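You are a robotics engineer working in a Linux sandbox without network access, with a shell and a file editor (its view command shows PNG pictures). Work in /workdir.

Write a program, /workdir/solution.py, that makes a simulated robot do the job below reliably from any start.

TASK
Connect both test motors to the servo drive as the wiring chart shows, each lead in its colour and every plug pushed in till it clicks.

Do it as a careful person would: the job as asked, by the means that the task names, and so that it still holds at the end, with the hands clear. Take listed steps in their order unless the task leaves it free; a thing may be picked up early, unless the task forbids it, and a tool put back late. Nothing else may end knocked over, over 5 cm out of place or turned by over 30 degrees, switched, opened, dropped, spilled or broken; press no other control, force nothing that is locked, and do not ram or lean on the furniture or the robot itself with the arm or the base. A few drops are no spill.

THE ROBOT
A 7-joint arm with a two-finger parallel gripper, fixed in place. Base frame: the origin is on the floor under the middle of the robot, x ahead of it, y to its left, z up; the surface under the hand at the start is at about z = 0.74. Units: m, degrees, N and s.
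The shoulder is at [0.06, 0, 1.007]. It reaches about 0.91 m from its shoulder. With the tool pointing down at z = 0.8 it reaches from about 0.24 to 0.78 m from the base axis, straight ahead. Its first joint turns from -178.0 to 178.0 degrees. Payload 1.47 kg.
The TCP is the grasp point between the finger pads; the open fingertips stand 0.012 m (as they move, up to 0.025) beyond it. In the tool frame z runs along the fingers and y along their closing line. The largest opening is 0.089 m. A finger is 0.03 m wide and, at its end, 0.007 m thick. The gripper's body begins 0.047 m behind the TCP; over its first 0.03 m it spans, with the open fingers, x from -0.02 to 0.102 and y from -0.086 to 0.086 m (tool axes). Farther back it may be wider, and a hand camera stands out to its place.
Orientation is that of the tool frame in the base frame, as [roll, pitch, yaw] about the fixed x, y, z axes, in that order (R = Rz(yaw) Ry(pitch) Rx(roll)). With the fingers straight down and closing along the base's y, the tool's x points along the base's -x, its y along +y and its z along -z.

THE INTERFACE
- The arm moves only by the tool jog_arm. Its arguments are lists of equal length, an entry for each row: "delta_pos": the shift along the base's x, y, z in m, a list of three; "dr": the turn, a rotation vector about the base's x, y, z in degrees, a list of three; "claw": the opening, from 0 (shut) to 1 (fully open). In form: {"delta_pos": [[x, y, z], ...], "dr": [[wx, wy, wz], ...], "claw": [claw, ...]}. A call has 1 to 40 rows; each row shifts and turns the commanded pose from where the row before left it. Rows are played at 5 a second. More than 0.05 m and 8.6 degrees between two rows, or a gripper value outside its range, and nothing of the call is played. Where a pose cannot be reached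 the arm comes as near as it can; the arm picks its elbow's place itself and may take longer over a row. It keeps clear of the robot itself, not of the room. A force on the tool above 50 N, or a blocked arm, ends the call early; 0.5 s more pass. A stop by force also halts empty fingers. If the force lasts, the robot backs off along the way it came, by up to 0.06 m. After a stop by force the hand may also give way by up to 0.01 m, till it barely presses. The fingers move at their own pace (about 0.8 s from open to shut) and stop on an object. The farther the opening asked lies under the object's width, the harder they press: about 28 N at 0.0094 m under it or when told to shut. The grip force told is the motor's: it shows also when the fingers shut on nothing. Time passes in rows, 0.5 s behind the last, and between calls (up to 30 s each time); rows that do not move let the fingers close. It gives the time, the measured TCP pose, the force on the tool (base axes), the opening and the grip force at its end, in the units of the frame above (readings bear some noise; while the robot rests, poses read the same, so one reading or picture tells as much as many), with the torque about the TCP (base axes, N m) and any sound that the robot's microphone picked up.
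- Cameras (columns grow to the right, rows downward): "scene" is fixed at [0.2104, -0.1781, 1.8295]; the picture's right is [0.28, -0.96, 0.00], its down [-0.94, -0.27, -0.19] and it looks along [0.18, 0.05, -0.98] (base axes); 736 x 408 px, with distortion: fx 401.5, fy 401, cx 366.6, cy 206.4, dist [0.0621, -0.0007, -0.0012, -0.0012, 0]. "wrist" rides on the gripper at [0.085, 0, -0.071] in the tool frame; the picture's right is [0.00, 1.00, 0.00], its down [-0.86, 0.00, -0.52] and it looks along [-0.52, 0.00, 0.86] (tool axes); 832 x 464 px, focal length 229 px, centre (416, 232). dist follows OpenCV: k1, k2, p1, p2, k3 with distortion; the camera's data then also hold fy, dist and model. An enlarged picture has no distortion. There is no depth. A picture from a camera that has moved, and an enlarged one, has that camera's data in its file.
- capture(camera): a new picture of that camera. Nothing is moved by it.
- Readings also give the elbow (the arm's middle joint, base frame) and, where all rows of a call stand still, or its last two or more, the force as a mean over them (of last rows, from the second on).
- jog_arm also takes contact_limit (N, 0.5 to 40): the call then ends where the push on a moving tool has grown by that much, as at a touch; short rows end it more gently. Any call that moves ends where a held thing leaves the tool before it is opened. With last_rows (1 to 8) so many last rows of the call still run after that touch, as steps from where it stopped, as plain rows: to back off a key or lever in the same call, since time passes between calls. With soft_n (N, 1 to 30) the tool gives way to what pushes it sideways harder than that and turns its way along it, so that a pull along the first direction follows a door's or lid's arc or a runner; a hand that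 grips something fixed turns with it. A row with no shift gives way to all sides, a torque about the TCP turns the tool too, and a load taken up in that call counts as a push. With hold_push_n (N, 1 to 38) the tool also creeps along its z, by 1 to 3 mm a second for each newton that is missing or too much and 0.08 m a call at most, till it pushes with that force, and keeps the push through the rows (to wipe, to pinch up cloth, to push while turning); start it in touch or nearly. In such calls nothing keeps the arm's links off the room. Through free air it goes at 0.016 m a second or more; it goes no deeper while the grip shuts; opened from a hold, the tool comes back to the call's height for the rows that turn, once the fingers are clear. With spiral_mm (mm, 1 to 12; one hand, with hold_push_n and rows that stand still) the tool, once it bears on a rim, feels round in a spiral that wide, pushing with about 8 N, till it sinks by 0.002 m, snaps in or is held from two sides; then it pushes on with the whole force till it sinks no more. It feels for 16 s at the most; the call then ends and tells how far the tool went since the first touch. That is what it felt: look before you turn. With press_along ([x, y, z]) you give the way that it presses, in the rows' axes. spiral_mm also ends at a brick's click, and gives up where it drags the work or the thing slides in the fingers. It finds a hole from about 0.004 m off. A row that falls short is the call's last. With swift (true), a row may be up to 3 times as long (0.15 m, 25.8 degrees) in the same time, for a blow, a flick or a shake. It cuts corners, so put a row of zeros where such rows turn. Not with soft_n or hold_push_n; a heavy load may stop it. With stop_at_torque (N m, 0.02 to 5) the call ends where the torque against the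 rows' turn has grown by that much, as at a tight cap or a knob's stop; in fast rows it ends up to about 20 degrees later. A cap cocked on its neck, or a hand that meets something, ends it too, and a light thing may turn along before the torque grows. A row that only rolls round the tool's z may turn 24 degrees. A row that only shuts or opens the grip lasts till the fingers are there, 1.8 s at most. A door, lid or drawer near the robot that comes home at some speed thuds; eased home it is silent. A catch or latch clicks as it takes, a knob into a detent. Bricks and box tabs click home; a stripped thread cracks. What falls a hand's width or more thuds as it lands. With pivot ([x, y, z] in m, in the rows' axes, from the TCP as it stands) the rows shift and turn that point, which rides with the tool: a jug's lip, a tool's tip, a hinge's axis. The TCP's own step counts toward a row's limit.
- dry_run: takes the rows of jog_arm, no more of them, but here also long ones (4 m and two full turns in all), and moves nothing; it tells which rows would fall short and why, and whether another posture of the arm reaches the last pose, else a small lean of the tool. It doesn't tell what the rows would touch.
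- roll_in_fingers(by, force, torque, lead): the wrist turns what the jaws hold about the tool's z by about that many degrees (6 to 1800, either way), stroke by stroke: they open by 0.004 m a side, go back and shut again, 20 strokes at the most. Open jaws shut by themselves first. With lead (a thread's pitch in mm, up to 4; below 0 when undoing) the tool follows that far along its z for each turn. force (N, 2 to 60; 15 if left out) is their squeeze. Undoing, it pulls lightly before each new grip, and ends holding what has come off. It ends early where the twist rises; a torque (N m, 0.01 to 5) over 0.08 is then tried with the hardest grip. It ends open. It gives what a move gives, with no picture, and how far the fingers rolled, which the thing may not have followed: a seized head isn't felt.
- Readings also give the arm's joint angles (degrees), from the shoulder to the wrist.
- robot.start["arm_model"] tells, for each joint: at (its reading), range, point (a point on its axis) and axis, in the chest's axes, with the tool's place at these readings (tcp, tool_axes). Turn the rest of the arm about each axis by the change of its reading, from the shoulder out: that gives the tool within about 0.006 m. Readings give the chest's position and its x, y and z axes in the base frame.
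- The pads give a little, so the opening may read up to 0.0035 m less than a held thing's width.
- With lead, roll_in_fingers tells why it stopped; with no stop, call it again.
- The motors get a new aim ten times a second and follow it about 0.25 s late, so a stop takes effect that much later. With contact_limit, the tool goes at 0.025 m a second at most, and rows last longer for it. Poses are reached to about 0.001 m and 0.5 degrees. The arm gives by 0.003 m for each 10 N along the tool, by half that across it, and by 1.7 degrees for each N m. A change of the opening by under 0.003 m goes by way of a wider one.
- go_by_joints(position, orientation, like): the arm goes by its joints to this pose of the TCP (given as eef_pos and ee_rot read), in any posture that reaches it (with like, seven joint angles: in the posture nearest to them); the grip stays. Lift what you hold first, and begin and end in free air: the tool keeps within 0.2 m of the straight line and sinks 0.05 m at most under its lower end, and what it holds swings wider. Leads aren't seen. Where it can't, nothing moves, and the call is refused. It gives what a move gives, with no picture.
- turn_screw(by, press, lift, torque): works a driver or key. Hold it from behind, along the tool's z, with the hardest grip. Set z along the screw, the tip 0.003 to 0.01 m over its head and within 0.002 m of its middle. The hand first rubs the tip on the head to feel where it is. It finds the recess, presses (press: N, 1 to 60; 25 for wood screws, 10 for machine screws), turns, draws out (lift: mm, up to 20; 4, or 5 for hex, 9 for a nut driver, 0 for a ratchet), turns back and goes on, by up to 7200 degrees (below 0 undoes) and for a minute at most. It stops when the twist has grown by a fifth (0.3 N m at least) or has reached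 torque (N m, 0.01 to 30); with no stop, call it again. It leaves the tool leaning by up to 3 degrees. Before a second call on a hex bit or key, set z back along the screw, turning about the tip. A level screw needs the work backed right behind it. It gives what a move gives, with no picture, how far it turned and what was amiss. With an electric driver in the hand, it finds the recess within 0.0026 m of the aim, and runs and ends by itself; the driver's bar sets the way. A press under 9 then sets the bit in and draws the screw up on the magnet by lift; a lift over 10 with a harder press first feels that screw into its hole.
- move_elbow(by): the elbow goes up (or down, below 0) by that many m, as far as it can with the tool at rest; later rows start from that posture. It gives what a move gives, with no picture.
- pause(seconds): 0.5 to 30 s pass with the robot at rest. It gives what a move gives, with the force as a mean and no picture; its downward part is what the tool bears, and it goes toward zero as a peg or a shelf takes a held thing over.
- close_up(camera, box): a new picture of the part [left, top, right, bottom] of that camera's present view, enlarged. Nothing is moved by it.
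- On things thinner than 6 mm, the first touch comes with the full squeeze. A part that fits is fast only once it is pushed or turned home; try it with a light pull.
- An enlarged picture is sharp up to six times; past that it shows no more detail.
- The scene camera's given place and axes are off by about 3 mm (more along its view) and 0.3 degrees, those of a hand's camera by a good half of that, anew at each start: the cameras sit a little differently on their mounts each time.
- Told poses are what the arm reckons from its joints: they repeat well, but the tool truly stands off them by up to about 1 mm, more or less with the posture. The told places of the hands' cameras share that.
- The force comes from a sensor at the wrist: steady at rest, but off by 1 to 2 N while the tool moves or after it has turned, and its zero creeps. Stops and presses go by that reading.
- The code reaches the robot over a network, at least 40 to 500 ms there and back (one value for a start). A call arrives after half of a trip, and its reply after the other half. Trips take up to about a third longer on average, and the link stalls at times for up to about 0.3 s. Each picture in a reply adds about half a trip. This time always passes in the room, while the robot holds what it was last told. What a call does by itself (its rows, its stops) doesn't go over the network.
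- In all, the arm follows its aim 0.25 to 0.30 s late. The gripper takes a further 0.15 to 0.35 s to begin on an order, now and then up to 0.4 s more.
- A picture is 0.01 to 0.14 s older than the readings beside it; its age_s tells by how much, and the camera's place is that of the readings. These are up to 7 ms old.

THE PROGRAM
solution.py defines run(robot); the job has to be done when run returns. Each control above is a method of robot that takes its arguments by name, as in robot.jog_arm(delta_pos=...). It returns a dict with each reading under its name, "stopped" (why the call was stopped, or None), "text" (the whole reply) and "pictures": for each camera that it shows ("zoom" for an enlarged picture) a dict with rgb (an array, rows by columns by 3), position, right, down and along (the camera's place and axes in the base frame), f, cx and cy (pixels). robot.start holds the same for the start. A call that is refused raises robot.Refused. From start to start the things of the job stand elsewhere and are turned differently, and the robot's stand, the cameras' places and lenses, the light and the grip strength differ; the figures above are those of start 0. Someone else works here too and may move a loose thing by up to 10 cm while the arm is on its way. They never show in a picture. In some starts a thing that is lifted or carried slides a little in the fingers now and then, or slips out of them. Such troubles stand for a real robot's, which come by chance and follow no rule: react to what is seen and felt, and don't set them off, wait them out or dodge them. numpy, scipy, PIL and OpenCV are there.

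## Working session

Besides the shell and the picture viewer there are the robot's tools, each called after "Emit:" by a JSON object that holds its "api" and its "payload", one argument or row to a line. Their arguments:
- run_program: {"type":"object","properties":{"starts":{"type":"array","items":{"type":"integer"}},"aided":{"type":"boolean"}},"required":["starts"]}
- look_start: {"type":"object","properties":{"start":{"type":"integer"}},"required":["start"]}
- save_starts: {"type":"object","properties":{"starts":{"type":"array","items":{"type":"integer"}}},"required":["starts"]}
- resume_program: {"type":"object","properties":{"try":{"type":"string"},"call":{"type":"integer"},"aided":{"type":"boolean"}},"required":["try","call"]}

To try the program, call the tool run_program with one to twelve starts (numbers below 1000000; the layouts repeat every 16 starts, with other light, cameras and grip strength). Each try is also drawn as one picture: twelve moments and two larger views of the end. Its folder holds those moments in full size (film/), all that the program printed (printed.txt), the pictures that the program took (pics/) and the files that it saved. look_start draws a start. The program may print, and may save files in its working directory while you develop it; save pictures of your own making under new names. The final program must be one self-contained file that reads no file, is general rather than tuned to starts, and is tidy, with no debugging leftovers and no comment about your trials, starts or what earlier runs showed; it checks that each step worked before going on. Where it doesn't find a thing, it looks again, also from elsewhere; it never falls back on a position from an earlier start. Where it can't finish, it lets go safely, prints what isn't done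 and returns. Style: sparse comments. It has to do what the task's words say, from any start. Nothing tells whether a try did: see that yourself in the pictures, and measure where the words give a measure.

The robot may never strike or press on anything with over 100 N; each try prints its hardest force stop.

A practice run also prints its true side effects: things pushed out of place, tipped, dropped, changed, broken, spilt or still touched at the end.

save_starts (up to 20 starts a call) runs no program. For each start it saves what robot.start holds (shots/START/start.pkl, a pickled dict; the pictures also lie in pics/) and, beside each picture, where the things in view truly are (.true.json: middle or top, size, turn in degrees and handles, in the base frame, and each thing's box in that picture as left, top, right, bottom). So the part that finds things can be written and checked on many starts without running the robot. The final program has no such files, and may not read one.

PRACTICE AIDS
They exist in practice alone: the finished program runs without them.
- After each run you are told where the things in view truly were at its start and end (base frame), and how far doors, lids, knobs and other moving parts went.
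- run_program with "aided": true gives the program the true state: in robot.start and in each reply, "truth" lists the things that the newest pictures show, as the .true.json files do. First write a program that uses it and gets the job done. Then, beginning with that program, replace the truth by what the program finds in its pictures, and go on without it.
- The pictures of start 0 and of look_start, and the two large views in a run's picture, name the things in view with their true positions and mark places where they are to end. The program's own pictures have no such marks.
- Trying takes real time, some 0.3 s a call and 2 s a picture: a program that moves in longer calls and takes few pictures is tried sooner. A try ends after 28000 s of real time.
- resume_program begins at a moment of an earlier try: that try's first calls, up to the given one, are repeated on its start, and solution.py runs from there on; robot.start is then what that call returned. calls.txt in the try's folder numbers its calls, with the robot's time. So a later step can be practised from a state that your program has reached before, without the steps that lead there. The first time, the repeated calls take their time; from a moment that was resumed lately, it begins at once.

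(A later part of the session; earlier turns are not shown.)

```bash
cd /workdir && cat src/60_plan.py
```

```text
# ---------------------------------------------------------------- planning

def room_for_fingers(centre, heading, opening, points):
    """How far the points lie outside the patch that the two fingers cover; below 0 if one is inside."""
    if not len(points):
        return 1.0
    local = np.abs((points[:, :2] - centre[:2]) @ frame(heading)[:2, :2])
    return float((local - [0.015, opening / 2 + 0.007]).max(1).min())


def room_at_plug(plug, points):
    return max(room_for_fingers(plug.at(station), plug.heading, 2 * plug.radius + 0.007, points)
               for station in GRIP_STATIONS)


def hand_is_clear(position, hand, opening, seated):
    """Whether the hand in this pose keeps off the housings and the seated plugs."""
    slices = ((-FINGERTIP, 0.015, 0.007), (-0.005, 0.015, 0.013), (0.015, 0.015, 0.022),
              (0.03, 0.018, 0.034), (0.047, 0.02, 0.05), (0.077, 0.04, 0.06))
    corners = [(a * depth, b * (opening / 2 + width), z) for z, depth, width in slices for a in (-1, 1) for b in (-1, 1)]
    points = position + np.array(corners + [(-0.104, b * 0.025, 0.057) for b in (-1, 1)]) @ hand.T
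    tops = TABLE + np.select([points[:, 0] < 0.004, points[:, 0] < 0.035], [0.079, 0.094], 0.11)
    if np.any((points[:, 0] > -0.0015) & (np.abs(points[:, 1]) < 0.39) & (points[:, 2] < tops)):
        return False
    for plug in seated:
        local = (plug.outline() + plug.radius * UP - position) @ hand
        width = np.interp(local[:, 2], [s[0] for s in slices], [s[2] for s in slices])
        if np.any((local[:, 2] > -FINGERTIP) & (np.abs(local[:, 0]) < 0.018) & (np.abs(local[:, 1]) < opening / 2 + width)):
            return False
    return True


def lean_needed(position, shoulder):
    """Degrees by which the fingers must swing outward for the arm to reach this place."""
    height = position[2] + 0.15 - shoulder[2]
    span = 0.076 + np.sqrt(max((REACH - 0.076) ** 2 - height ** 2, 0.0))
    return max(0.0, np.degrees((np.linalg.norm((position - shoulder)[:2]) - span) / 0.15))


def leaning_hand(position, heading, shoulder, pitch=None):
    """The hand frame for this heading, pitched (unless that is given) and rolled as the arm's reach asks."""
    lean, outward = lean_needed(position, shoulder), np.radians(bearing(position - shoulder) - heading)
    if pitch is None:
        pitch = lean * np.cos(outward)
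    roll = np.clip(max(lean - pitch * np.cos(outward), 0.0) / (np.sin(outward) or 1.0), -12, 12) if lean else 0.0
    return frame(heading) @ Rotation.from_euler("x", roll, degrees=True).as_matrix() @ frame(0, pitch)


def pitch_of(hand):
    return float(np.degrees(np.arcsin(hand[2, 0])))


def drawn_in(place, shoulder, radius):
    """The place, moved back from the rig till it is within this radius of the shoulder."""
    x = shoulder[0] + np.sqrt(max(radius ** 2 - (place[1] - shoulder[1]) ** 2, 0.09))
    return np.array([min(place[0], x), place[1], place[2]])


def dragged(lead, end, joint, place, plug=None):
    """How a lead comes to lie when one of its joints is taken to a place, and by how much each link turns.

    Its shape is the one that takes the least bending and sliding. With plug, that end is held in this pose.
    """
    before, ends = lead.joints(end), [plug or lead.ends[end], lead.ends[1 - end]]
    steps = np.diff(before, axis=0)
    lengths, angles = np.linalg.norm(steps, axis=1), np.unwrap(np.arctan2(steps[:, 1], steps[:, 0]))
    stiffness, friction, guess = STIFFNESS[ends[0].colour], np.r_[1.0, np.full(JOINTS, 0.085), 1.0], angles
    if plug is not None:
        before[0], friction[:7] = plug.at(COLLAR)[:2], (100, 0, 0, 0, 0, 0, 0)
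        guess = angles + np.radians(plug.heading - lead.ends[end].heading) * np.clip(1 - np.arange(len(steps)) / 8, 0, 1)
    if ends[1].terminal is not None:
        friction[-6:] = 0, 0, 0, 0, 100, 100

    def shape(a):
        points = np.cumsum(np.r_[[[0, 0]], lengths[:, None] * np.c_[np.cos(a), np.sin(a)]], 0)
        return points - points[joint] + place[:2]

    def work(a):
        points, bends = shape(a), np.diff(a - angles)
        slides = np.hypot(np.linalg.norm(points - before, axis=1), 0.003)
        forces = (points - before) * (friction / slides)[:, None]
        forces[joint] -= forces.sum(0)
        (dx, dy), (fx, fy) = np.diff(points, axis=0).T, np.cumsum(forces, 0)[:-1].T
        return (stiffness * bends @ bends / 2 + friction @ slides,
                dy * fx - dx * fy - stiffness * np.diff(np.r_[0, bends, 0]))

    best = optimize.minimize(work, guess, jac=True, method="BFGS", options={"gtol": 3e-4}).x
    points = shape(best)
    for i, (collar, boot) in enumerate((points[:2], points[:-3:-1])):
        if ends[i].terminal is None:
            centre = np.r_[boot - BOOT_END * unit(collar - boot), TABLE + ends[i].radius]
            ends[i] = Plug(ends[i].colour, centre, bearing(collar - boot))
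    path = resample(points[1:-1], LINK)
    path, order = np.c_[path, draped(path, ends)], -1 if end else 1
    return Lead(ends[::order], path[::order], lead.goals), np.degrees(best - angles)


def carried(lead, end, plug):
    """How a lead comes to lie when this end is taken to the pose of plug."""
    return dragged(lead, end, 1, plug.at(BOOT_END), plug)[0]


def awkwardness(plug, shoulder):
    """How far a loose plug lies outside the part of the bench where it is safe and easy to take."""
    x, y, _ = plug.centre
    reach = np.linalg.norm((plug.centre - shoulder)[:2])
    return max(-0.26 - x, x + 0.055, abs(y) - 0.44, 0.28 - reach, reach - 0.7, 0.0) + 0.0002 * max(abs(plug.heading) - 50, 0)


def risk(plug, points, seated, doubt):
    """The chance that these things leave no room for gripping a plug whose place is known to within doubt."""
    if seated and not hand_is_clear(plug.at(GRIP_STATIONS[-1]) + 0.02 * UP, plug.axes, 0.026, seated):
        return 1.4
    return 0.5 - 0.5 * np.tanh((room_at_plug(plug, points) - 0.003) / doubt)


def entanglement(lead, end, moved, other):
    """How much this move of a lead would drag another one that lies across it."""
    path, after = lead.path_from(end), moved.path_from(end)
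    crossings, count = ndimage.label(cdist(path[:, :2], other.points()[:, :2]).min(1) < 0.006)
    total = 0.0
    for crossing in range(1, count + 1):
        at = np.flatnonzero(crossings == crossing)
        if len(lead.on_top) and len(other.on_top) and cdist(path[at], lead.on_top).min(1).max() < LINK / 2:
            continue
        total += np.linalg.norm(path[at[0], :2] - after[at[0] * len(after) // len(path), :2])
    return total * (0.7 if len(other.seated) == 2 else 2.5)


def choose_plug(leads, sockets, shoulder, side, setbacks):
    """The (lead, end) to plug in next: the first of the order in which the leads hinder each other least."""
    stages = []
    for lead in leads:
        homes = [Plug.seated_in(sockets[goal], plug.colour, goal) for plug, goal in zip(lead.ends, lead.goals)]
        now = sum(1 << end for end in (0, 1) if lead.ends[end].terminal is not None)
        stages.append({now: lead})
        for state, end in ((0, 0), (0, 1), (1, 1), (2, 0)):
            if state in stages[-1]:
                stages[-1][state | 1 << end] = carried(stages[-1][state], end, homes[end])

    @cache
    def hindrance(i, state, end, j, other_state):
        lead, other = stages[i][state], stages[j][other_state]
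        plug = lead.ends[end]
        doubt = np.sqrt(0.004 ** 2 + 0.012 ** 2 * ((lead is not leads[i]) + (other is not leads[j])))
        # A plug is the harder to draw free the nearer it lies to the rig, above all if its other end is fixed.
        harm = np.interp(plug.centre[0], (-0.15, -0.06), (0.5, 1.0 + 0.5 * len(lead.seated)))
        if i == j:
            return harm * risk(plug, lead.path_from(end)[20:], lead.seated, doubt) + 15 * awkwardness(plug, shoulder)
        return (harm * risk(plug, other.points(), other.seated, doubt) + 0.05 * (len(other.seated) == 1)
                + entanglement(lead, end, stages[i][state | 1 << end], other))

    @cache
    def options(states):
        """For each plug that may be next, its cost and the least cost of all the rest."""
        found = {}
        for (i, state), end in itertools.product(enumerate(states), (0, 1)):
            if not state >> end & 1:
                rest = options(states[:i] + (state | 1 << end,) + states[i + 1:])
                found[i, end] = (sum(hindrance(i, state, end, j, other) for j, other in enumerate(states)),
                                 min(map(sum, rest.values()), default=0.0))
        return found

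    def total(option):
        (i, end), (cost, rest) = option
        crossing = np.sign(5.5 - np.mean(leads[i].goals)) != side
        return 1.1 * cost + rest + 0.1 * crossing + 0.3 * max(setbacks[leads[i].goals[end]] - 2, 0)

    first = options(tuple(min(stage) for stage in stages))
    log('   plan', {TERMINALS[leads[o[0][0]].goals[o[0][1]]]: (round(float(o[1][0]), 2), round(float(total(o)), 2)) for o in first.items()})  # DEV
    dev_pull['dp'] = (options, hindrance, stages)  # DEV
    (i, end), _ = min(first.items(), key=total)
    return leads[i], end


def in_the_way(lead, end, leads):
    """Points of all that lies on the bench, apart from this plug and its cable."""
    return np.vstack([other.points() for other in leads if other is not lead] + [lead.ends[1 - end].outline()])


def openness(lead, end, foreign, shoulder):
    """How well a plug lies for being taken, up to 0.02."""
    plug = lead.ends[end]
    room = room_at_plug(plug, np.vstack([foreign, lead.path_from(end)[20:]]))
    return min(room, 0.02) - 0.5 * awkwardness(plug, shoulder)


def plan_pull(lead, end, leads, shoulder, tried):
    """For a plug that can't be gripped: where to pinch its cable, the cable's heading there, the shift and the turn."""
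    joints, foreign = np.c_[lead.joints(end), np.full(JOINTS + 2, TABLE + FINGERTIP)], in_the_way(lead, end, leads)
    seated = [plug for other in leads for plug in other.seated]
    path, link = lead.path_from(end), np.linalg.norm(joints[2] - joints[1])

    def within_reach(place, heading):
        return (not lean_needed(place, shoulder) and np.linalg.norm((place - shoulder)[:2]) > 0.22
                and hand_is_clear(place, frame(heading), PINCH_OPENING, seated))

    holds = []
    for k in range(2, JOINTS - 4):
        heading, at = facing_rig(bearing(joints[k - 1] - joints[k + 1])), round((k - 1) * link / LINK)
        room = room_for_fingers(joints[k], heading, PINCH_OPENING, np.vstack([foreign, path[at + 14:]])) - 0.003
        repeats = sum(np.linalg.norm((joints[k] - place)[:2]) < 0.025 for place in tried)
        if within_reach(joints[k], heading):
            holds.append((1.5 * min(room, 0.005) + 2.0 * min(room, 0.0) - 0.05 * k * link - 0.01 * repeats, k, heading))
    pulls = []
    for hold, k, heading in sorted(holds)[-4:]:
        for length, way in itertools.product(np.arange(0.025, 0.15, 0.02), range(0, 360, 20)):
            shift = length * frame(way)[:, 0]
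            goal = joints[k] + shift
            slack = (JOINTS - k) * link - 0.03 - np.linalg.norm(goal - joints[-2])
            if (lead.seated and slack < 0) or not -0.31 < goal[0] < -0.06 or abs(goal[1]) > 0.46:
                continue
            after, turns = dragged(lead, end, k, goal)
            turn = np.clip(heading + turns[k - 1:k + 1].mean(), -110, 110) - heading
            swept = min(room_for_fingers(joints[k] + t * shift, heading + t * turn, 0.005, foreign)
                        for t in np.linspace(0.125, 1, 8))
            shoved = max((after.ends[end].centre - lead.ends[end].centre) @ lead.ends[end].axes[:, 0], 0.0)
            worth = (hold + openness(after, end, foreign, shoulder) + 2.0 * min(swept, 0.003)
                     - 0.05 * length - 0.1 * shoved - 5e-6 * np.sum(np.diff(turns) ** 2))
            if within_reach(goal, heading + turn):
                pulls.append((worth, np.r_[joints[k, :2], TABLE + 0.003], heading, shift, turn))
                dev_pull[worth] = (after, k, hold, swept, np.sum(np.diff(turns) ** 2))  # DEV
    if not pulls:
        raise Trouble("its cable offers no free hold")
    log('   pull', *max(pulls, key=lambda pull: pull[0]), *dev_pull[max(p[0] for p in pulls)][1:])  # DEV
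    dev_pull['best'] = dev_pull[max(p[0] for p in pulls)][0]  # DEV
    return max(pulls, key=lambda pull: pull[0])[1:]


dev_pull = {}  # DEV
def plan_rest(lead, end, leads, near, shoulder):
    """A free place on the bench to lay a held plug down."""
    plug, partner, foreign = lead.ends[end], lead.ends[1 - end], in_the_way(lead, end, leads)
    places = [Plug(plug.colour, np.array([x, near[1] + y, TABLE + plug.radius]), 0.0)
              for x in np.arange(-0.24, -0.07, 0.01) for y in np.arange(-0.15, 0.151, 0.01)]
    return max(places, key=lambda p: min(room_at_plug(p, foreign), 0.015) - 0.05 * np.linalg.norm(p.centre - near)
               - awkwardness(p, shoulder) - max(np.linalg.norm(p.centre - partner.centre) - 0.24, 0.0))
```

```bash
cd /workdir && cat src/50_survey.py src/40_plug.py; cat dev/hooks.py dev/build.sh dev/sum.py dev/replan.py dev/seq.py dev/f.sh dev/ed.py
```

```text
# ---------------------------------------------------------------- the leads on the bench

def lattice(stations, offsets):
    return np.array(list(itertools.product(stations, offsets)))


def length_of(path):
    return float(np.linalg.norm(np.diff(path, axis=0), axis=1).sum())


def resample(path, spacing):
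    run = np.r_[0, np.cumsum(np.linalg.norm(np.diff(path, axis=0), axis=1))]
    stations = np.linspace(0, run[-1], max(round(run[-1] / spacing), 3) + 1)
    return np.column_stack([np.interp(stations, run, column) for column in path.T])


def draped(path, ends):
    """Heights along a cable, which comes down from each seated plug to the bench."""
    run = np.arange(len(path)) * LINK
    lift = np.zeros(len(path))
    for plug, distance in zip(ends, (run, run[::-1])):
        if plug.terminal is not None:
            lift = np.maximum(lift, np.cos(np.minimum(distance / 0.15, 1) * np.pi / 2) ** 2)
    return TABLE + 0.003 + lift * (SOCKET_HEIGHT - 0.003)


def smooth_routes(cost, allowed, starts, headings):
    """Like routes, for ways that leave each start at its heading and bend no tighter than a cable does."""
    angles = np.arange(16) * np.pi / 8
    strides = np.round(3 * np.c_[np.cos(angles), np.sin(angles)]).astype(int)
    pixels = np.argwhere(allowed[3:-3, 3:-3])[:, ::-1] + 3
    index = np.full(cost.shape[::-1], -1)
    index[tuple(pixels.T)] = np.arange(len(pixels))
    edges = []
    for way, stride in enumerate(strides):
        ahead = index[tuple((pixels + stride).T)]
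        here = np.flatnonzero(ahead >= 0)
        toll = np.hypot(*stride) * sample(cost, pixels[here, None] + np.outer((1 / 6, 1 / 2, 5 / 6), stride)).mean(1)
        edges += [(toll + 1.5 * abs(bend), 16 * here + (way + bend) % 16, 16 * ahead[here] + way) for bend in (-1, 0, 1)]
    toll, first, second = map(np.concatenate, zip(*edges))
    graph = sparse.csr_matrix((toll, (first, second)), shape=(16 * len(pixels),) * 2)

    def nodes(i, turn):
        nearest = np.argsort(np.linalg.norm(pixels - starts[i], axis=1))[:7]
        return (16 * nearest[:, None] + (round((headings[i] + turn) / 22.5) + np.arange(-1, 2)) % 16).ravel()

    found, arrivals = {}, [nodes(j, 180) for j in range(len(starts))]
    for i in range(len(starts) - 1):
        distance, before, _ = dijkstra(graph, indices=nodes(i, 0), return_predecessors=True, min_only=True)
        for j in range(i + 1, len(starts)):
            way = [arrivals[j][distance[arrivals[j]].argmin()]]
            while before[way[-1]] >= 0:
                way.append(before[way[-1]])
            inner = pixels[np.array(way[-2:0:-1], int) // 16]
            found[i, j] = (min(distance[way[0]], 2000.0), np.vstack([starts[i], inner, starts[j]]))
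    return found


@dataclass(eq=False)
class Lead:
    ends: list
    path: np.ndarray
    goals: tuple = ()
    doubt: float = 0.0
    on_top: np.ndarray = ()  # the points of the path at which nothing was seen to lie on it

    @property
    def seated(self):
        return [plug for plug in self.ends if plug.terminal is not None]

    def path_from(self, end):
        return self.path[::-1] if end else self.path

    def joints(self, end):
        """The lead as a chain on the bench: each plug is one link, and the cable between them JOINTS - 1."""
        path = self.path_from(end)[:, :2]
        return np.vstack([self.ends[end].at(COLLAR)[:2], resample(path, length_of(path) / (JOINTS - 1)),
                          self.ends[1 - end].at(COLLAR)[:2]])

    def points(self):
        return np.vstack([self.path] + [plug.outline() for plug in self.ends])


class Survey:
    """The bench from above, out of pictures that were all taken from one place."""

    def __init__(self, views):
        self.eye = views[0].position
        self.views = views  # DEV
        self.sheet = Sheet.spanning([0, 0, TABLE + 0.007], *np.eye(3)[:2], (-0.48, 0.03), (-0.66, 0.66), 0.0015)
        self.colours = {name: np.max([v.flatten(v.colours[name], self.sheet) for v in views], 0) for name in HUES}
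        self.dark = np.max([v.flatten(v.dark, self.sheet) for v in views], 0)

    def slid_to(self, places, z):
        """Places moved along their lines of sight to another height."""
        rays = np.asarray(places) - self.eye
        return self.eye + rays * np.expand_dims((z - self.eye[2]) / rays[..., 2], -1)

    def pixel(self, places):
        return self.sheet.pixel(self.slid_to(places, self.sheet.corner[2]))

    def others(self, colour):
        return np.max([s for name, s in self.colours.items() if name != colour], 0)

    def shows(self, plug):
        return sample(self.colours[plug.colour], self.pixel(plug.at(np.linspace(-0.012, 0.004, 5)))).max() > 0.4

    def loose_plugs(self, colour, seated):
        """The likeliest plugs of a colour apart from the seated ones, best first, each with its score."""
        own = np.clip(self.colours[colour] / 0.7, 0, 1)
        other = cv2.dilate(np.clip((self.others(colour) - 0.15) / 0.4, 0, 1), np.ones((2, 2), np.uint8)) * (1 - own)
        thick = (cv2.GaussianBlur(own, (0, 0), 2.2) > 0.5 - 0.6 * cv2.GaussianBlur(other, (0, 0), 2.2).clip(0, 0.6))
        thick = thick.astype(np.uint8)
        for plug in seated:
            a, b = self.pixel(plug.at(np.array([BOOT_END, BODY_FRONT]))).round().astype(int).tolist()
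            cv2.line(thick, a, b, 0, 13)
        centres = np.argwhere(thick)[:, ::-1]
        if not len(centres):
            return []
        r, body = BODY_RADIUS[colour], np.linspace(-0.013, 0.006, 6)
        flesh, flanks = lattice(body, np.linspace(-1, 1, 5) * (r - 0.0015)), lattice(body, (-r - 0.004, r + 0.004))
        boot, nose = lattice((-0.025, -0.022, -0.019), (-0.001, 0.001)), lattice((0.013, 0.021, 0.025), (-0.002, 0.002))
        tail = lattice((-0.036, -0.032), (0.0,))
        best, headings = np.zeros((2, *own.shape), np.float32), np.zeros((2, *own.shape))
        for heading in range(-90, 270, 6):
            turn, back = frame(heading)[:2, :2] / self.sheet.pitch, int(heading >= 90)

            def share(image, points):
                pixels = centres[:, None] + points @ turn.T
                return sample(image, pixels).mean(1) / (1 - 0.7 * sample(other, pixels).mean(1))

            score = (share(own, flesh) - 0.7 * share(own, flanks) + 0.5 * share(self.dark, boot)
                     - 0.25 * share(own, boot) - 0.5 * share(own, nose) + 0.2 * share(own, tail))
            better = score > best[back, centres[:, 1], centres[:, 0]]
            best[back, centres[better, 1], centres[better, 0]] = score[better]
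            headings[back, centres[better, 1], centres[better, 0]] = wrap(heading)
        plugs = []
        for back in (0, 1):
            for pixel, score in itertools.islice(peaks(best[back], 0.012 / self.sheet.pitch, 0.35), 12):
                centre = np.r_[self.sheet.place(pixel)[:2], TABLE + r]
                plugs.append((Plug(colour, centre, headings[back, pixel[1], pixel[0]]), score))
        return sorted(plugs, key=lambda found: -found[1])[:18]

    def trace(self, colour, seated, connections):
        """The leads of a colour, one for each connection: the plugs that cables of the right length join."""
        found = [(plug, 1.5) for plug in seated]
        if len(seated) < 2 * len(connections):
            found += self.loose_plugs(colour, seated)
        if len(found) < 2 * len(connections):
            return ()
        plugs, scores = zip(*found)
        own, other = (cv2.dilate(m, np.ones((2, 2), np.uint8))[::2, ::2] for m in (self.colours[colour], self.others(colour)))
        cost = np.where(own > 0.4, 2.0 - own, np.where((other > 0.4) | (self.dark[::2, ::2] > 0.7), 8.0, 24.0))
        allowed = (ndimage.distance_transform_edt(own <= 0.4) < 8) | (other > 0.15)
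        ways = smooth_routes(cost.astype(np.float32), allowed, self.pixel([plug.at(BOOT_END) for plug in plugs]) / 2,
                             [plug.heading + 180 for plug in plugs])
        uncovered = self.colours[colour] - self.others(colour)

        def lead_for(pair, connection):
            ends = [plugs[i] for i in pair]
            path = resample(self.sheet.place(2.0 * ways[pair][1]), LINK)
            path[1:-1] = ndimage.gaussian_filter1d(path, 1.0, axis=0, mode="nearest")[1:-1]
            unseen = max(ways[pair][0] * self.sheet.pitch - 0.9 * length_of(path), 0.0)
            path = resample(self.slid_to(path, draped(path, ends)), LINK)
            goals = connection if ends[0].centre[1] > ends[1].centre[1] else connection[::-1]
            if any(plug.terminal not in (None, goal) for plug, goal in zip(ends, goals)):
                goals = goals[::-1]
            misfit = np.interp(abs(length_of(path) - CABLE_LENGTH), (0.015, 0.07, 0.37), (0.0, 0.22, 0.9))
            return Lead(ends, path, goals, unseen + misfit + 0.7 * sum(1.5 - scores[i] for i in pair),
                        path[sample(uncovered, self.pixel(path)) > -0.1])

        def apart(ends):
            return pdist([plug.at(-0.003) for plug in ends]).min() > 0.011

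        options = []
        for connection in connections:
            wanted = {plug.terminal for plug in seated} & set(connection)
            leads = [lead_for(pair, connection) for pair in ways if {plugs[i].terminal for i in pair} - {None} == wanted]
            options.append(sorted(leads, key=lambda lead: lead.doubt)[:50])

        def misgiving(leads):
            far = sum(plug.centre[1] * np.sign(sum(lead.goals) - 11) for lead in leads for plug in lead.ends)
            return sum(lead.doubt for lead in leads) + 0.05 * far

        return next((leads for leads in sorted(itertools.product(*options), key=misgiving)
                     if apart([plug for lead in leads for plug in lead.ends])), ())


# ---------------------------------------------------------------- plugs

CIRCLE = np.array([[0.0, np.cos(a), np.sin(a)] for a in np.linspace(0, 2 * np.pi, 32, endpoint=False)])


@dataclass(eq=False)
class Plug:
    colour: str
    centre: np.ndarray
    heading: float
    rise: float = 0.0
    terminal: int | None = None

    @classmethod
    def seated_in(cls, socket, colour, terminal=None):
        return cls(colour, socket.mouth - BODY_FRONT * frame(socket.heading)[:, 0], socket.heading, 0.0, terminal)

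    @property
    def axes(self):
        return frame(self.heading, self.rise)

    @property
    def radius(self):
        return BODY_RADIUS[self.colour]

    def at(self, station):
        return self.centre + np.multiply.outer(station, self.axes[:, 0])

    def moved(self, turn, shift):
        axis = turn @ self.axes[:, 0]
        return Plug(self.colour, turn @ self.centre + shift, bearing(axis), np.degrees(np.arcsin(axis[2])))

    def outline(self):
        """Points along its flanks and its axis."""
        body = self.at(np.linspace(BODY_REAR, BODY_FRONT, 8))
        flank = self.radius * self.axes[:, 1]
        return np.vstack([body + flank, body - flank, self.at(np.linspace(BOOT_END, PIN_TIP, 12))])

    def parts(self):
        """Its convex parts, each as what it looks like and the (station, radius) of its circles."""
        r, cable = self.radius + 0.0005, CABLE_RADIUS[self.colour]
        return (("colour", ((BOOT_END - 0.005, cable), (BOOT_END, cable))),
                ("black", ((BOOT_END, cable + 0.0007), (BODY_REAR, r - 0.003))),
                ("colour", ((BODY_REAR, r - 0.0018), (BODY_REAR + 0.002, r), (COLLAR, r))),
                ("metal", ((COLLAR, r), (BODY_FRONT - 0.001, r))),
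                ("metal", ((BODY_FRONT, 0.47 * r), (PIN_TIP, 0.47 * r))))


class Evidence:
    """How well a plug's pose explains the part of a picture around a first guess."""
    INK = {"colour": (255, 0, 0), "black": (0, 255, 0), "metal": (0, 0, 0)}

    def __init__(self, view, guess, gap):
        self.view, self.gap = view, gap
        box = view.project(np.vstack([guess.at(s) + 0.02 * CIRCLE @ guess.axes.T for s in (-0.045, 0.035)]))
        self.corner = np.clip(box.min(0), 0, [830, 462]).astype(int)
        end = np.maximum(box.max(0).astype(int), self.corner + 2)
        crop = np.s_[self.corner[1]:end[1], self.corner[0]:end[0]]
        tint = view.colours[guess.colour][crop]
        edge = np.maximum(0.55 * cv2.dilate(tint, np.ones((5, 5), np.uint8)), 0.22)
        own = np.clip(2.5 * (tint / edge - 1), -1, 1)
        hidden = np.max([s[crop] for name, s in view.colours.items() if name != guess.colour], 0) > 0.4
        black = np.minimum(1.4 * view.dark[crop] - 0.7, -own)
        self.weights = np.dstack([own, black, 0 * own]) * ~hidden[..., None] / np.float32(255)
        self.area = max(float(self.draw(guess).sum()) / 255, 50.0)

    def draw(self, plug):
        canvas = np.zeros(self.weights.shape, np.uint8)
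        axes = plug.axes
        eye = (self.view.position - plug.centre) @ axes[:, 0]
        for look, circles in sorted(plug.parts(), key=lambda part: -max(part[1][0][0] - eye, eye - part[1][-1][0])):
            points = np.vstack([radius * CIRCLE + [station, 0, 0] for station, radius in circles])
            points[:, 1] = points[:, 1].clip(-self.gap / 2, self.gap / 2)
            pixels = self.view.project(plug.centre + points @ axes.T) - self.corner
            outward = pixels - pixels.mean(0)
            pixels -= 0.6 * np.clip(outward / (0.3 * np.abs(outward).max(0)), -1, 1)  # OpenCV draws that much wider
            cv2.fillConvexPoly(canvas, cv2.convexHull(np.int32(pixels * 64)), self.INK[look], cv2.LINE_AA, 6)
        return canvas

    def score(self, plug):
        return float(np.vdot(self.weights, self.draw(plug).astype(np.float32))) / self.area


def fit_plug(views, pose_of, steps, starts, stiffness=0.0, gap=FULL_OPENING):
    """The plug pose_of(values) that fits the pictures best, and how well: near 1 if it is plainly there.

    stiffness holds the values back, and gap is how much of the plug's width shows between the fingers.
    """
    steps = np.asarray(steps, float)
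    evidence = [Evidence(view, pose_of(0 * steps), gap) for view in views]

    def misfit(x):
        plug = pose_of(x * steps)
        return np.sum(stiffness * np.abs(x)) - np.mean([e.score(plug) for e in evidence])

    x = min((np.asarray(start) / steps for start in starts), key=misfit)
    for size in (1.0, -0.4):
        simplex = np.vstack([x, x + size * np.eye(len(x))])
        x = optimize.minimize(misfit, x, method="Nelder-Mead",
                              options={"initial_simplex": simplex, "xatol": 0.02, "fatol": 2e-4, "maxfev": 300}).x
    return pose_of(x * steps), min(e.score(pose_of(x * steps)) for e in evidence)



# ================= development hooks =================
import pickle as _pk
_LOG = open('log.txt', 'w')
_N = [0]
def log(*a):
    print(*[np.round(x, 4).tolist() if isinstance(x, (np.ndarray, float, np.floating)) else x for x in a], file=_LOG, flush=True)
class _Spy:
    def __init__(s, r): s._r = r; s.start = r.start; s.Refused = r.Refused; s.truth = r.start.get('truth'); s.n = 0
    def __getattr__(s, name):
        def call(**kw):
            s.n += 1; _N[0] = s.n
            r = getattr(s._r, name)(**kw)
            if r.get('pictures'): s.truth = r.get('truth')
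            if 'eef_pos' in r:
                extra = [l[:150] for l in r['text'].split('\n') if not l.startswith(('t:', 'eef', 'ee_rot', 'contact_f', 'torque', 'grip_w', 'grasp_f', 'joint', 'elbow', 'chest', 'mean f'))]
                log('    #%d' % s.n, name[:3], 't', r['t'], r['eef_pos'], 'F', r['contact_force'], 'w', r['grip_width'], 'J', [int(j) for j in r['joint angles']], kw.get('contact_limit', ''), *extra)
            elif name == 'dry_run': log('    #%d dry' % s.n, r['text'][:200])
            return r
        return call
_look = Arm.look
def _look2(self, *a, **k):
    import sys
    v = _look(self, *a, **k)
    f = sys._getframe(1)
    while f.f_code.co_name in ('look_at', '<listcomp>'): f = f.f_back
    v.tag = '%04d_%s' % (_N[0], f.f_code.co_name)
    _pk.dump(dict(jpg=cv2.imencode('.jpg', v.rgb[:, :, ::-1].astype(np.uint8), [cv2.IMWRITE_JPEG_QUALITY, 97, cv2.IMWRITE_JPEG_SAMPLING_FACTOR, cv2.IMWRITE_JPEG_SAMPLING_FACTOR_444])[1], position=v.position, matrix=v.matrix, turn=self.turn, origin=self.origin, tcp=self.position, hand=self.hand, width=self.width, shift=self.camera_shift, truth=self.robot.truth), open('v%s.pkl' % v.tag, 'wb'))
    log('    #%d look' % _N[0], v.tag)
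    return v
Arm.look = _look2
_run = run
def run(robot):
    import builtins
    _p = builtins.print
    def print(*a, **k):
        if 'file' in k: _p(*a, **k)
        else: log('PRINT', *a); _last[:] = a
    _last = []; builtins.print = print
    try: _run(_Spy(robot))
    finally: builtins.print = _p
    _p(*_last)
def dev_truth(job, tag, plug, score):
    arm = job.arm; T = [t for t in job.robot.truth or [] if t['name'] == plug.colour + ' plug']
    msg = ''
    if T:
        t = min(T, key=lambda t: np.linalg.norm(arm.turn.T @ (np.array(t['centre']) - arm.origin) - plug.centre))
        err = plug.centre - arm.turn.T @ (np.array(t['centre']) - arm.origin)
        msg = 'err mm %s yaw %.1f tilt %s' % (np.round(err * 1000, 1).tolist(), (plug.heading + bearing(arm.turn[:, 0]) - t['yaw']) % 180 - 90, t['tilt'])
    log('  ', tag, plug.centre, round(plug.heading, 1), round(plug.rise, 1), 'score', round(score, 2), msg)
def dev_survey(job, survey):
    tiles = survey.views
    im = np.max([v.flatten(v.rgb, survey.sheet) for v in tiles], 0)
    im = cv2.resize(np.ascontiguousarray(im[:, :, ::-1].astype(np.uint8)), None, fx=1.5, fy=1.5)
    for lead in job.leads:
        for p in survey.pixel(lead.path[::2]): cv2.circle(im, (p * 1.5 + .25).round().astype(int).tolist(), 1, (255, 255, 255), -1)
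        for e in lead.ends:
            a, b = (survey.pixel(e.at(np.array([0, 0.04]))) * 1.5 + .25).round().astype(int).tolist()
            cv2.line(im, a, b, (0, 0, 255) if e.terminal is None else (255, 0, 0), 1)
    log('   survey s%04d' % _N[0], ' '.join('%d/%.2f' % (length_of(l.path) * 1000, l.doubt) for l in job.leads), job.doubted)
    _pk.dump([(l.goals, l.path, [(e.colour, e.centre, e.heading, e.terminal) for e in l.ends]) for l in job.leads], open('l%04d.pkl' % _N[0], 'wb'))
    cv2.imwrite('s%04d.jpg' % _N[0], im.transpose(1, 0, 2)[::-1, ::-1][:440, 90:-90])
#!/bin/bash
cd /workdir
if [ "$1" = final ]; then cat src/*.py | grep -v '# DEV$' > solution.py; else cat src/*.py dev/hooks.py > solution.py; fi
python3 -m py_compile solution.py; date
import glob,sys,re
for r in sorted(glob.glob('/workdir/runs/%03d_*'%int(sys.argv[1])),key=lambda r:int(r.split('start')[1])):
    L=open(r+'/log.txt').read().split('\n'); out=[]; n=0; s=''
    for l in L:
        if l.startswith('    #'): n=l.split()[0]
        if l.startswith('   survey'): s=l.split()[1]
        if l.startswith('WORK'): out.append(' '+l[5].upper()+':'+l[l.index(' ',5)+1:l.index(' [')].replace('left ','l').replace('right ','r'))
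        elif l.startswith('   pull'): out.append('(pull %s)'%s)
        elif l.startswith('   depth') and 'snap' not in l: out.append('(miss%s)'%n)
        elif l.startswith(('   snag','   back out')): out.append('(%s %s)'%(l.split()[0],n))
        elif l.startswith('PRINT') and 'All twelve' not in l and 'into the open' not in l: out.append(' <<%s %s %s>>'%(s,n,l.split(':',1)[-1].strip()[:50]))
        elif l.startswith('    #') and 'heard' in l and l.split('heard:')[1].split()[0]!='snap': out.append('(%s %s)'%(l.split('heard:')[1].split()[0],n))
    print(r.split('_')[-1],'OK' if any('All twelve' in l for l in L) else 'FAIL',n,'surveys',sum(l.startswith('   survey') for l in L),''.join(out))
exec(open('/workdir/dev/retrace.py').read().replace("__name__=='__main__'","0"))
ims=[]
def log(*a): print(*[np.round(x, 3).tolist() if isinstance(x, (np.ndarray, float, np.floating)) else x for x in a])
for a in sys.argv[1:]:
    r,ns=a.split(':'); r='/workdir/runs/'+r
    for n in ns.split(','):
        n,_,term=n.partition('/')
        V,S,leads,old=load_state(r,int(n)); sh=V[0].turn.T@(SHOULDER-V[0].origin); t=time.time()
        if not term:
            choose_plug(leads,sockets_of(r),sh,-1,Counter()); print(time.time()-t); continue
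        lead=next(l for l in leads if int(term) in l.goals); e=lead.goals.index(int(term))
        place,h,shift,turn=plan_pull(lead,e,leads,sh,[]); print(time.time()-t)
        im=overlay(S,V,[dev_pull['best']]); H,W=S.sheet.size[0]*1.5,S.sheet.size[1]*1.5
        px=lambda p:(int(W-90-S.pixel(p)[1]*1.5),int(H-S.pixel(p)[0]*1.5))
        cv2.arrowedLine(im,px(place),px(place+shift),(255,0,0),2)
        c=int(np.clip(px(place)[0],225,im.shape[1]-225)); ims.append(im[:380,c-225:c+225])
if ims:
    while len(ims)%4: ims.append(0*ims[0])
    cv2.imwrite('/workdir/v/a.png',np.vstack([np.hstack(ims[i:i+4]) for i in range(0,len(ims),4)]))
import sys,cv2,glob,re,numpy as np
sys.path.insert(0,'/workdir/dev')
# seq.py rundir side(l/r/a) first last : the survey before each piece of work
r,side,lo,hi=sys.argv[1],sys.argv[2],int(sys.argv[3]),int(sys.argv[4])
ims=[];s=None;first=None
for l in open('/workdir/runs/'+r+'/log.txt'):
    if l.startswith('   survey'):
        s=l.split()[1]; first=first or s
    if l.startswith('WORK'):
        if lo<=int(first[1:])<=hi:
            im=cv2.imread('/workdir/runs/%s/%s.jpg'%(r,first)); w=im.shape[1]
            im=np.ascontiguousarray({'l':im[:400,60:660],'r':im[:400,w-660:w-60],'a':im}[side])
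            cv2.putText(im,first+' '+l[5:l.index(' [')],(4,im.shape[0]-8),0,0.6,(0,0,0),2); ims.append(im)
        first=None
c=4 if side!='a' else 2
ims=[cv2.resize(i,None,fx=.75,fy=.75,interpolation=cv2.INTER_AREA) for i in ims]
while len(ims)%c: ims.append(0*ims[0])
cv2.imwrite(sys.argv[5] if len(sys.argv)>5 else '/workdir/v/a.png',np.vstack([np.hstack(ims[i:i+c]) for i in range(0,len(ims),c)]))
awk -v a="#$2 " -v b="#$3 " 'index($0,a){p=1} p{print} index($0,b){exit}' /workdir/runs/$1/log.txt | grep -v ' look ' | cut -c1-${4:-170}; echo
def sub(p,a,b):
    p='/workdir/src/'+p; s=open(p).read(); assert s.count(a)==1,(p,a,s.count(a)); open(p,'w').write(s.replace(a,b))
def between(p,a,b,new):
    p='/workdir/src/'+p; s=open(p).read(); i=s.index(a); j=s.index(b,i) if b else len(s); open(p,'w').write(s[:i]+new+s[j:])
```

```bash
cd /workdir && ls; ls runs 2>/dev/null | tail -20; python3 dev/sum.py 16
```

```text
__pycache__
dev
pics
runs
shots
solution.py
src
start0
v
011_start9
012_start0
012_start1
012_start4
012_start7
013_start0
013_start4
014_start0
015_start18
015_start19
015_start21
015_start22
015_start24
015_start4
016_start20
016_start23
016_start33
016_start34
016_start37
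016_start38
start20 FAIL #1202 surveys 61  P:rBRK O:X4 O:rPWR P:X6 G:X5(pull s0116) G:X5(pull s0141) G:X3 G:lENC O:X2 P:lBRK P:X1(pull s0252) P:X1(back #285) O:lPWR(pull s0300) O:lPWR <<s0335 #359 the wrist cannot turn it to the socket in one go.>> O:lPWR <<s0367 #391 the wrist cannot turn it to the socket in one go.>> G:X5(pull s0394) G:rENC G:X5(pull s0445) O:lPWR(pull s0475) G:X5 O:lPWR(snag #556) <<s0532 #558 the wrist cannot turn it to the socket in one go.>> O:lPWR(snag #590) <<s0566 #592 the wrist cannot turn it to the socket in one go.>> O:lPWR(snag #624) <<s0600 #626 the wrist cannot turn it to the socket in one go.>> O:lPWR(pull s0634) O:lPWR(snag #693) <<s0669 #695 the wrist cannot turn it to the socket in one go.>> O:lPWR(snag #727) <<s0703 #729 the wrist cannot turn it to the socket in one go.>> O:lPWR <<s0737 #761 the wrist cannot turn it to the socket in one go.>> O:lPWR(pull s0769) O:lPWR(snag #828) <<s0804 #830 the wrist cannot turn it to the socket in one go.>> O:lPWR(snag #862) <<s0838 #864 the wrist cannot turn it to the socket in one go.>> O:lPWR(snag #896) <<s0872 #898 the wrist cannot turn it to the socket in one go.>> O:lPWR(pull s0906) O:lPWR <<s0938 #962 the wrist cannot turn it to the socket in one go.>> O:lPWR(snag #996) <<s0972 #998 the wrist cannot turn it to the socket in one go.>> O:lPWR(snag #1030) <<s1006 #1032 the wrist cannot turn it to the socket in one go.>> O:lPWR(pull s1040) O:lPWR <<s1072 #1096 the wrist cannot turn it to the socket in one go.>> O:lPWR(snag #1130) <<s1106 #1132 the wrist cannot turn it to the socket in one go.>> O:lPWR(snag #1164) <<s1140 #1166 the wrist cannot turn it to the socket in one go.>> O:lPWR(pull s1174) <<s1174 #1202 left PWR.>>
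start23 OK #380 surveys 18  P:rBRK P:X6 <<s0058 #65 the fingers met something on their way down.>> P:X6(back #83) O:rPWR O:X4 G:rENC G:X3 G:lENC O:lPWR P:X1 O:X2 P:lBRK G:X5(pull s0297) G:X5(pull s0322) G:X5(back #356)
start33 OK #365 surveys 15  P:X6 P:rBRK O:rPWR(back #84) P:lBRK P:X1 G:lENC G:X3(pull s0162) O:X4 G:rENC G:X5(back #244) G:X3(back #269) O:X2 O:lPWR <<s0305 #327 the wrist cannot turn it to the socket in one go.>> O:lPWR
start34 OK #424 surveys 17  G:lENC G:X3 P:X1(back #82) P:lBRK O:X4 O:rPWR P:X6 <<s0163 #170 the fingers met something on their way down.>> P:X6 <<s0179 #186 the fingers met something on their way down.>> G:X5 G:rENC <<s0216 #240 the wrist cannot turn it to the socket in one go.>> O:X2(back #251) O:lPWR G:rENC P:X6(pull s0311) P:rBRK(back #346) P:X6(pull s0361) P:X6
start37 OK #308 surveys 14  G:rENC G:X5 P:rBRK P:X6 G:X3 G:lENC O:X2 O:lPWR P:lBRK P:X1 O:rPWR O:X4
start38 OK #388 surveys 16  O:lPWR G:X3 O:X2 G:lENC P:X1(pull s0116) P:X1(back #151) P:lBRK(pull s0166) P:rBRK P:X6 P:lBRK O:rPWR O:X4 G:rENC G:X5(pull s0330) G:X5(back #364)
```

```bash
cd /workdir && bash dev/f.sh 016_start20 335 395 200; python3 dev/seq.py 016_start20 l 290 600
```

```text
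   survey s0335 381/0.03 387/0.00 379/0.00 381/0.00 378/0.02 378/-0.39 set()
   plan {'left PWR': (0.12, 1.76), 'X5': (1.58, 2.11), 'right ENC': (0.05, 5.03)}
WORK orange left PWR [-0.243, 0.2115, 0.7485] 90.0
    #336 jog t 571.1 [0.3635, 0.3054, 1.0074] F [-0.2, 0.4, 0.2] w 0.0884 J [-43, 14, 92, 108, -8, 82, -146] 
    #337 go_ t 578.9 [0.3645, 0.3045, 1.0073] F [-0.3, 0.3, 0.0] w 0.0884 J [138, 37, -111, 117, 35, 80, 168] 
    #338 jog t 581.3 [0.3647, 0.3039, 1.0071] F [0.0, 0.1, -0.2] w 0.0884 J [148, 26, -114, 118, 24, 74, 109] 
    #339 jog t 584.8 [0.0859, 0.5476, 0.8905] F [0.1, 0.1, 0.0] w 0.0252 J [141, 37, -65, 103, 37, 65, 107] 
    #341 jog t 586.9 [0.1445, 0.488, 0.8795] F [0.0, 0.2, -0.2] w 0.0252 J [146, 31, -73, 116, 35, 58, 100] 
    #342 jog t 587.9 [0.1453, 0.4882, 0.8352] F [0.1, 0.2, 0.0] w 0.0252 J [141, 34, -66, 118, 40, 53, 97] 
   examine [-0.2435, 0.2117, 0.7474] 89.0 -2.1 score 0.85 err mm [0.5, 0.2, -0.6] yaw -0.1 tilt 90
   room -0.006 0.0286 True [0.2506, 0.0, 0.9681]
   room -0.003 0.0316 True [0.2506, 0.0, 0.9681]
   room -0.01 0.0246 True [0.2506, 0.0, 0.9681]
   room -0.014 0.0206 True [0.2506, 0.0, 0.9681]
    #344 jog t 589.4 [0.1446, 0.4873, 0.8354] F [-0.3, 0.3, 0.3] w 0.0252 J [137, 25, -64, 125, 52, 46, 85] 
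    #345 jog t 592.8 [0.1455, 0.4864, 0.7694] F [0.0, 0.1, -0.1] w 0.0252 J [128, 33, -52, 125, 63, 42, 76] 6.0
    #346 jog t 594.2 [0.1454, 0.4862, 0.7694] F [-0.1, 0.1, 0.0] w 0.0165 J [128, 33, -52, 125, 63, 42, 76] 
    #347 jog t 597.2 [0.1449, 0.4865, 0.826] F [0.1, 0.2, -0.4] w 0.0165 J [135, 26, -61, 126, 53, 45, 84] 7.0
    #348 dry would fall short: row 2, 3, 4 (row 2: joint 7 at its end (1 is at the shoulder); short by 0.018 m and 7.0 degrees; another posture of the arm reaches the last pose)
    #349 dry would fall short: row 2, 3 (row 2: the arm would meet the robot's body; short by 0.002 m and 9.0 degrees; another posture of the arm reaches the last pose)
    #350 dry every row is in reach
    #351 jog t 599.9 [0.1669, 0.4887, 0.8257] F [0.1, 0.0, -0.7] w 0.0168 J [150, 36, -73, 130, 62, 37, 138] 10.0
    #352 jog t 603.2 [0.1673, 0.4888, 0.7696] F [0.0, 0.5, 0.5] w 0.0168 J [141, 41, -61, 128, 73, 33, 131] 6.0 stopped in row 12: the force on the tool changed by as much as was asked; the commanded 
    #353 jog t 604.4 [0.1665, 0.4893, 0.7695] F [0.3, 0.0, -0.1] w 0.0267 J [141, 41, -61, 128, 73, 33, 131] 
    #354 jog t 605.8 [0.1666, 0.4893, 0.7695] F [0.3, 0.1, 0.1] w 0.0299 J [141, 41, -61, 128, 73, 33, 131] 
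    #355 jog t 607.5 [0.1671, 0.4889, 0.7946] F [0.1, -0.1, -0.3] w 0.0296 J [145, 39, -66, 129, 67, 34, 134] 3.5
    #356 jog t 608.8 [0.1671, 0.4889, 0.7945] F [0.0, 0.1, -0.4] w 0.0496 J [145, 39, -66, 129, 67, 34, 134] 
    #357 jog t 611.1 [0.1662, 0.4889, 0.8354] F [0.1, 0.0, 0.4] w 0.0496 J [151, 35, -74, 130, 59, 37, 140] 3.5
    #358 jog t 612.8 [0.1664, 0.4889, 0.8354] F [0.1, 0.0, 0.3] w 0.0887 J [151, 35, -74, 130, 59, 37, 140] 
    #359 jog t 618.8 [0.1668, 0.4888, 0.9699] F [-0.1, 0.0, 0.0] w 0.0887 J [173, 24, -102, 124, 33, 49, 157] 3.5
PRINT The plug for left PWR: the wrist cannot turn it to the socket in one go.
TROUBLE the wrist cannot turn it to the socket in one go
    #360 jog t 621.3 [0.4938, 0.3056, 1.0994] F [-0.4, -0.2, 0.3] w 0.0887 J [72, 40, -69, 57, 32, 113, 151] 
   survey s0362 381/0.16 382/0.00 373/0.00 378/0.04 379/0.04 380/0.01 set()
   plan {'left PWR': (0.09, 1.9), 'X5': (1.67, 2.06), 'right ENC': (0.06, 13.21)}
    #363 jog t 625.3 [0.3639, 0.304, 1.0065] F [-0.5, -0.3, 0.1] w 0.0887 J [126, 26, -94, 106, 21, 87, 150] 
    #364 go_ t 632.3 [0.364, 0.304, 1.0076] F [-0.7, -0.1, 0.1] w 0.0887 J [-49, 36, 111, 117, -34, 79, -169] 
    #365 jog t 634.4 [0.247, 0.5391, 1.1004] F [-0.5, 0.2, -0.1] w 0.0887 J [50, 48, 58, 33, -34, 119, -140] 
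   survey s0367 378/0.02 386/0.00 380/0.00 380/0.00 378/0.00 379/-0.21 set()
   plan {'left PWR': (0.1, 1.73), 'X5': (1.58, 2.08), 'right ENC': (0.05, 5.0)}
WORK orange left PWR [-0.2205, 0.204, 0.7485] 84.0
    #368 jog t 638.9 [0.3639, 0.3042, 1.0067] F [-0.3, -0.2, -0.1] w 0.0887 J [-44, 12, 92, 108, -6, 82, -147] 
    #369 go_ t 645.9 [0.3638, 0.3043, 1.0071] F [-0.5, 0.2, -0.1] w 0.0887 J [139, 37, -111, 117, 35, 80, 168] 
    #370 jog t 648.3 [0.364, 0.304, 1.0069] F [0.0, 0.1, 0.0] w 0.0887 J [148, 25, -114, 118, 24, 74, 109] 
    #371 jog t 651.7 [0.1128, 0.5636, 0.8903] F [-0.2, -0.2, -0.1] w 0.0244 J [134, 39, -63, 98, 38, 66, 111] 
    #373 jog t 653.8 [0.1649, 0.4988, 0.8801] F [-0.1, 0.0, 0.0] w 0.0244 J [140, 32, -70, 113, 35, 59, 104] 
    #374 jog t 654.8 [0.1654, 0.4985, 0.8346] F [-0.1, -0.1, 0.2] w 0.0244 J [136, 36, -65, 115, 41, 55, 101] 
   examine [-0.2201, 0.2048, 0.7481] 80.3 -1.8 score 0.84 err mm [0.7, -0.3, -0.9] yaw 0.3 tilt 90
   room -0.006 0.0113 True [0.2506, 0.0, 0.9681]
   room -0.003 0.0113 True [0.2506, 0.0, 0.9681]
   room -0.01 0.0113 True [0.2506, 0.0, 0.9681]
   room -0.014 0.0113 True [0.2506, 0.0, 0.9681]
    #376 jog t 656.5 [0.1651, 0.4979, 0.8354] F [-0.1, -0.5, 0.0] w 0.0244 J [133, 27, -62, 123, 53, 45, 91] 
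    #377 jog t 659.9 [0.166, 0.4978, 0.7686] F [-0.1, -0.1, 0.0] w 0.0244 J [125, 35, -52, 123, 65, 41, 82] 6.0
    #378 jog t 662.0 [0.1657, 0.498, 0.7686] F [-0.2, 0.2, -0.1] w 0.0168 J [125, 35, -52, 123, 65, 41, 82] 
    #379 jog t 665.0 [0.1659, 0.4974, 0.8252] F [0.0, 0.0, -0.3] w 0.0168 J [132, 28, -61, 123, 55, 45, 90] 7.0
    #380 dry would fall short: row 2, 3, 4 (row 2: joint 7 at its end (1 is at the shoulder); short by 0.018 m and 7.0 degrees; another posture of the arm reaches the last pose)
    #381 dry would fall short: row 2, 3 (row 2: the arm would meet the robot's body; short by 0.001 m and 8.0 degrees; another posture of the arm reaches the last pose)
    #382 dry every row is in reach
    #383 jog t 667.5 [0.1654, 0.4918, 0.8256] F [0.3, 0.3, -0.3] w 0.0168 J [150, 36, -72, 129, 60, 36, 143] 10.0
    #384 jog t 670.5 [0.1656, 0.4928, 0.7687] F [-0.6, 0.7, 2.2] w 0.0168 J [141, 41, -60, 128, 71, 32, 135] 6.0
    #385 jog t 671.7 [0.1645, 0.4918, 0.7682] F [-1.7, 0.8, 2.1] w 0.0267 J [141, 41, -60, 128, 71, 32, 135] 
    #386 jog t 673.0 [0.1651, 0.4911, 0.768] F [-0.1, 0.0, 0.0] w 0.0299 J [141, 41, -60, 128, 71, 32, 136] 
    #387 jog t 674.8 [0.1659, 0.4916, 0.7949] F [0.0, 0.0, -0.2] w 0.0296 J [145, 39, -65, 129, 66, 33, 139] 3.5
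    #388 jog t 676.0 [0.1657, 0.4917, 0.7948] F [-0.1, -0.1, -0.1] w 0.0496 J [145, 39, -65, 129, 66, 33, 139] 
    #389 jog t 678.4 [0.1653, 0.4916, 0.8344] F [0.4, 0.0, 0.0] w 0.0496 J [151, 35, -74, 129, 58, 37, 144] 3.5
    #390 jog t 679.9 [0.1653, 0.4916, 0.8344] F [0.3, 0.1, 0.1] w 0.0887 J [151, 35, -74, 129, 58, 37, 144] 
    #391 jog t 686.0 [0.1652, 0.4918, 0.9687] F [0.0, 0.2, -0.2] w 0.0887 J [172, 24, -101, 124, 32, 49, 162] 3.5
PRINT The plug for left PWR: the wrist cannot turn it to the socket in one go.
TROUBLE the wrist cannot turn it to the socket in one go
    #392 jog t 688.6 [0.4934, 0.3052, 1.0989] F [-0.2, -0.1, 0.1] w 0.0887 J [72, 39, -68, 58, 31, 112, 151] 
   survey s0394 382/0.16 383/0.00 373/0.00 377/0.06 379/0.03 381/-0.02 set()
   plan {'left PWR': (0.56, 2.73), 'X5': (1.67, 2.54), 'right ENC': (0.06, 13.69)}
WORK green X5 [-0.0495, -0.321, 0.7465] -30.0
    #395 jog t 692.3 [0.3643, 0.3039, 1.0063] F [-0.4, 0.0, -0.1] w 0.0887 J [127, 24, -93, 106, 19, 87, 152] 
```

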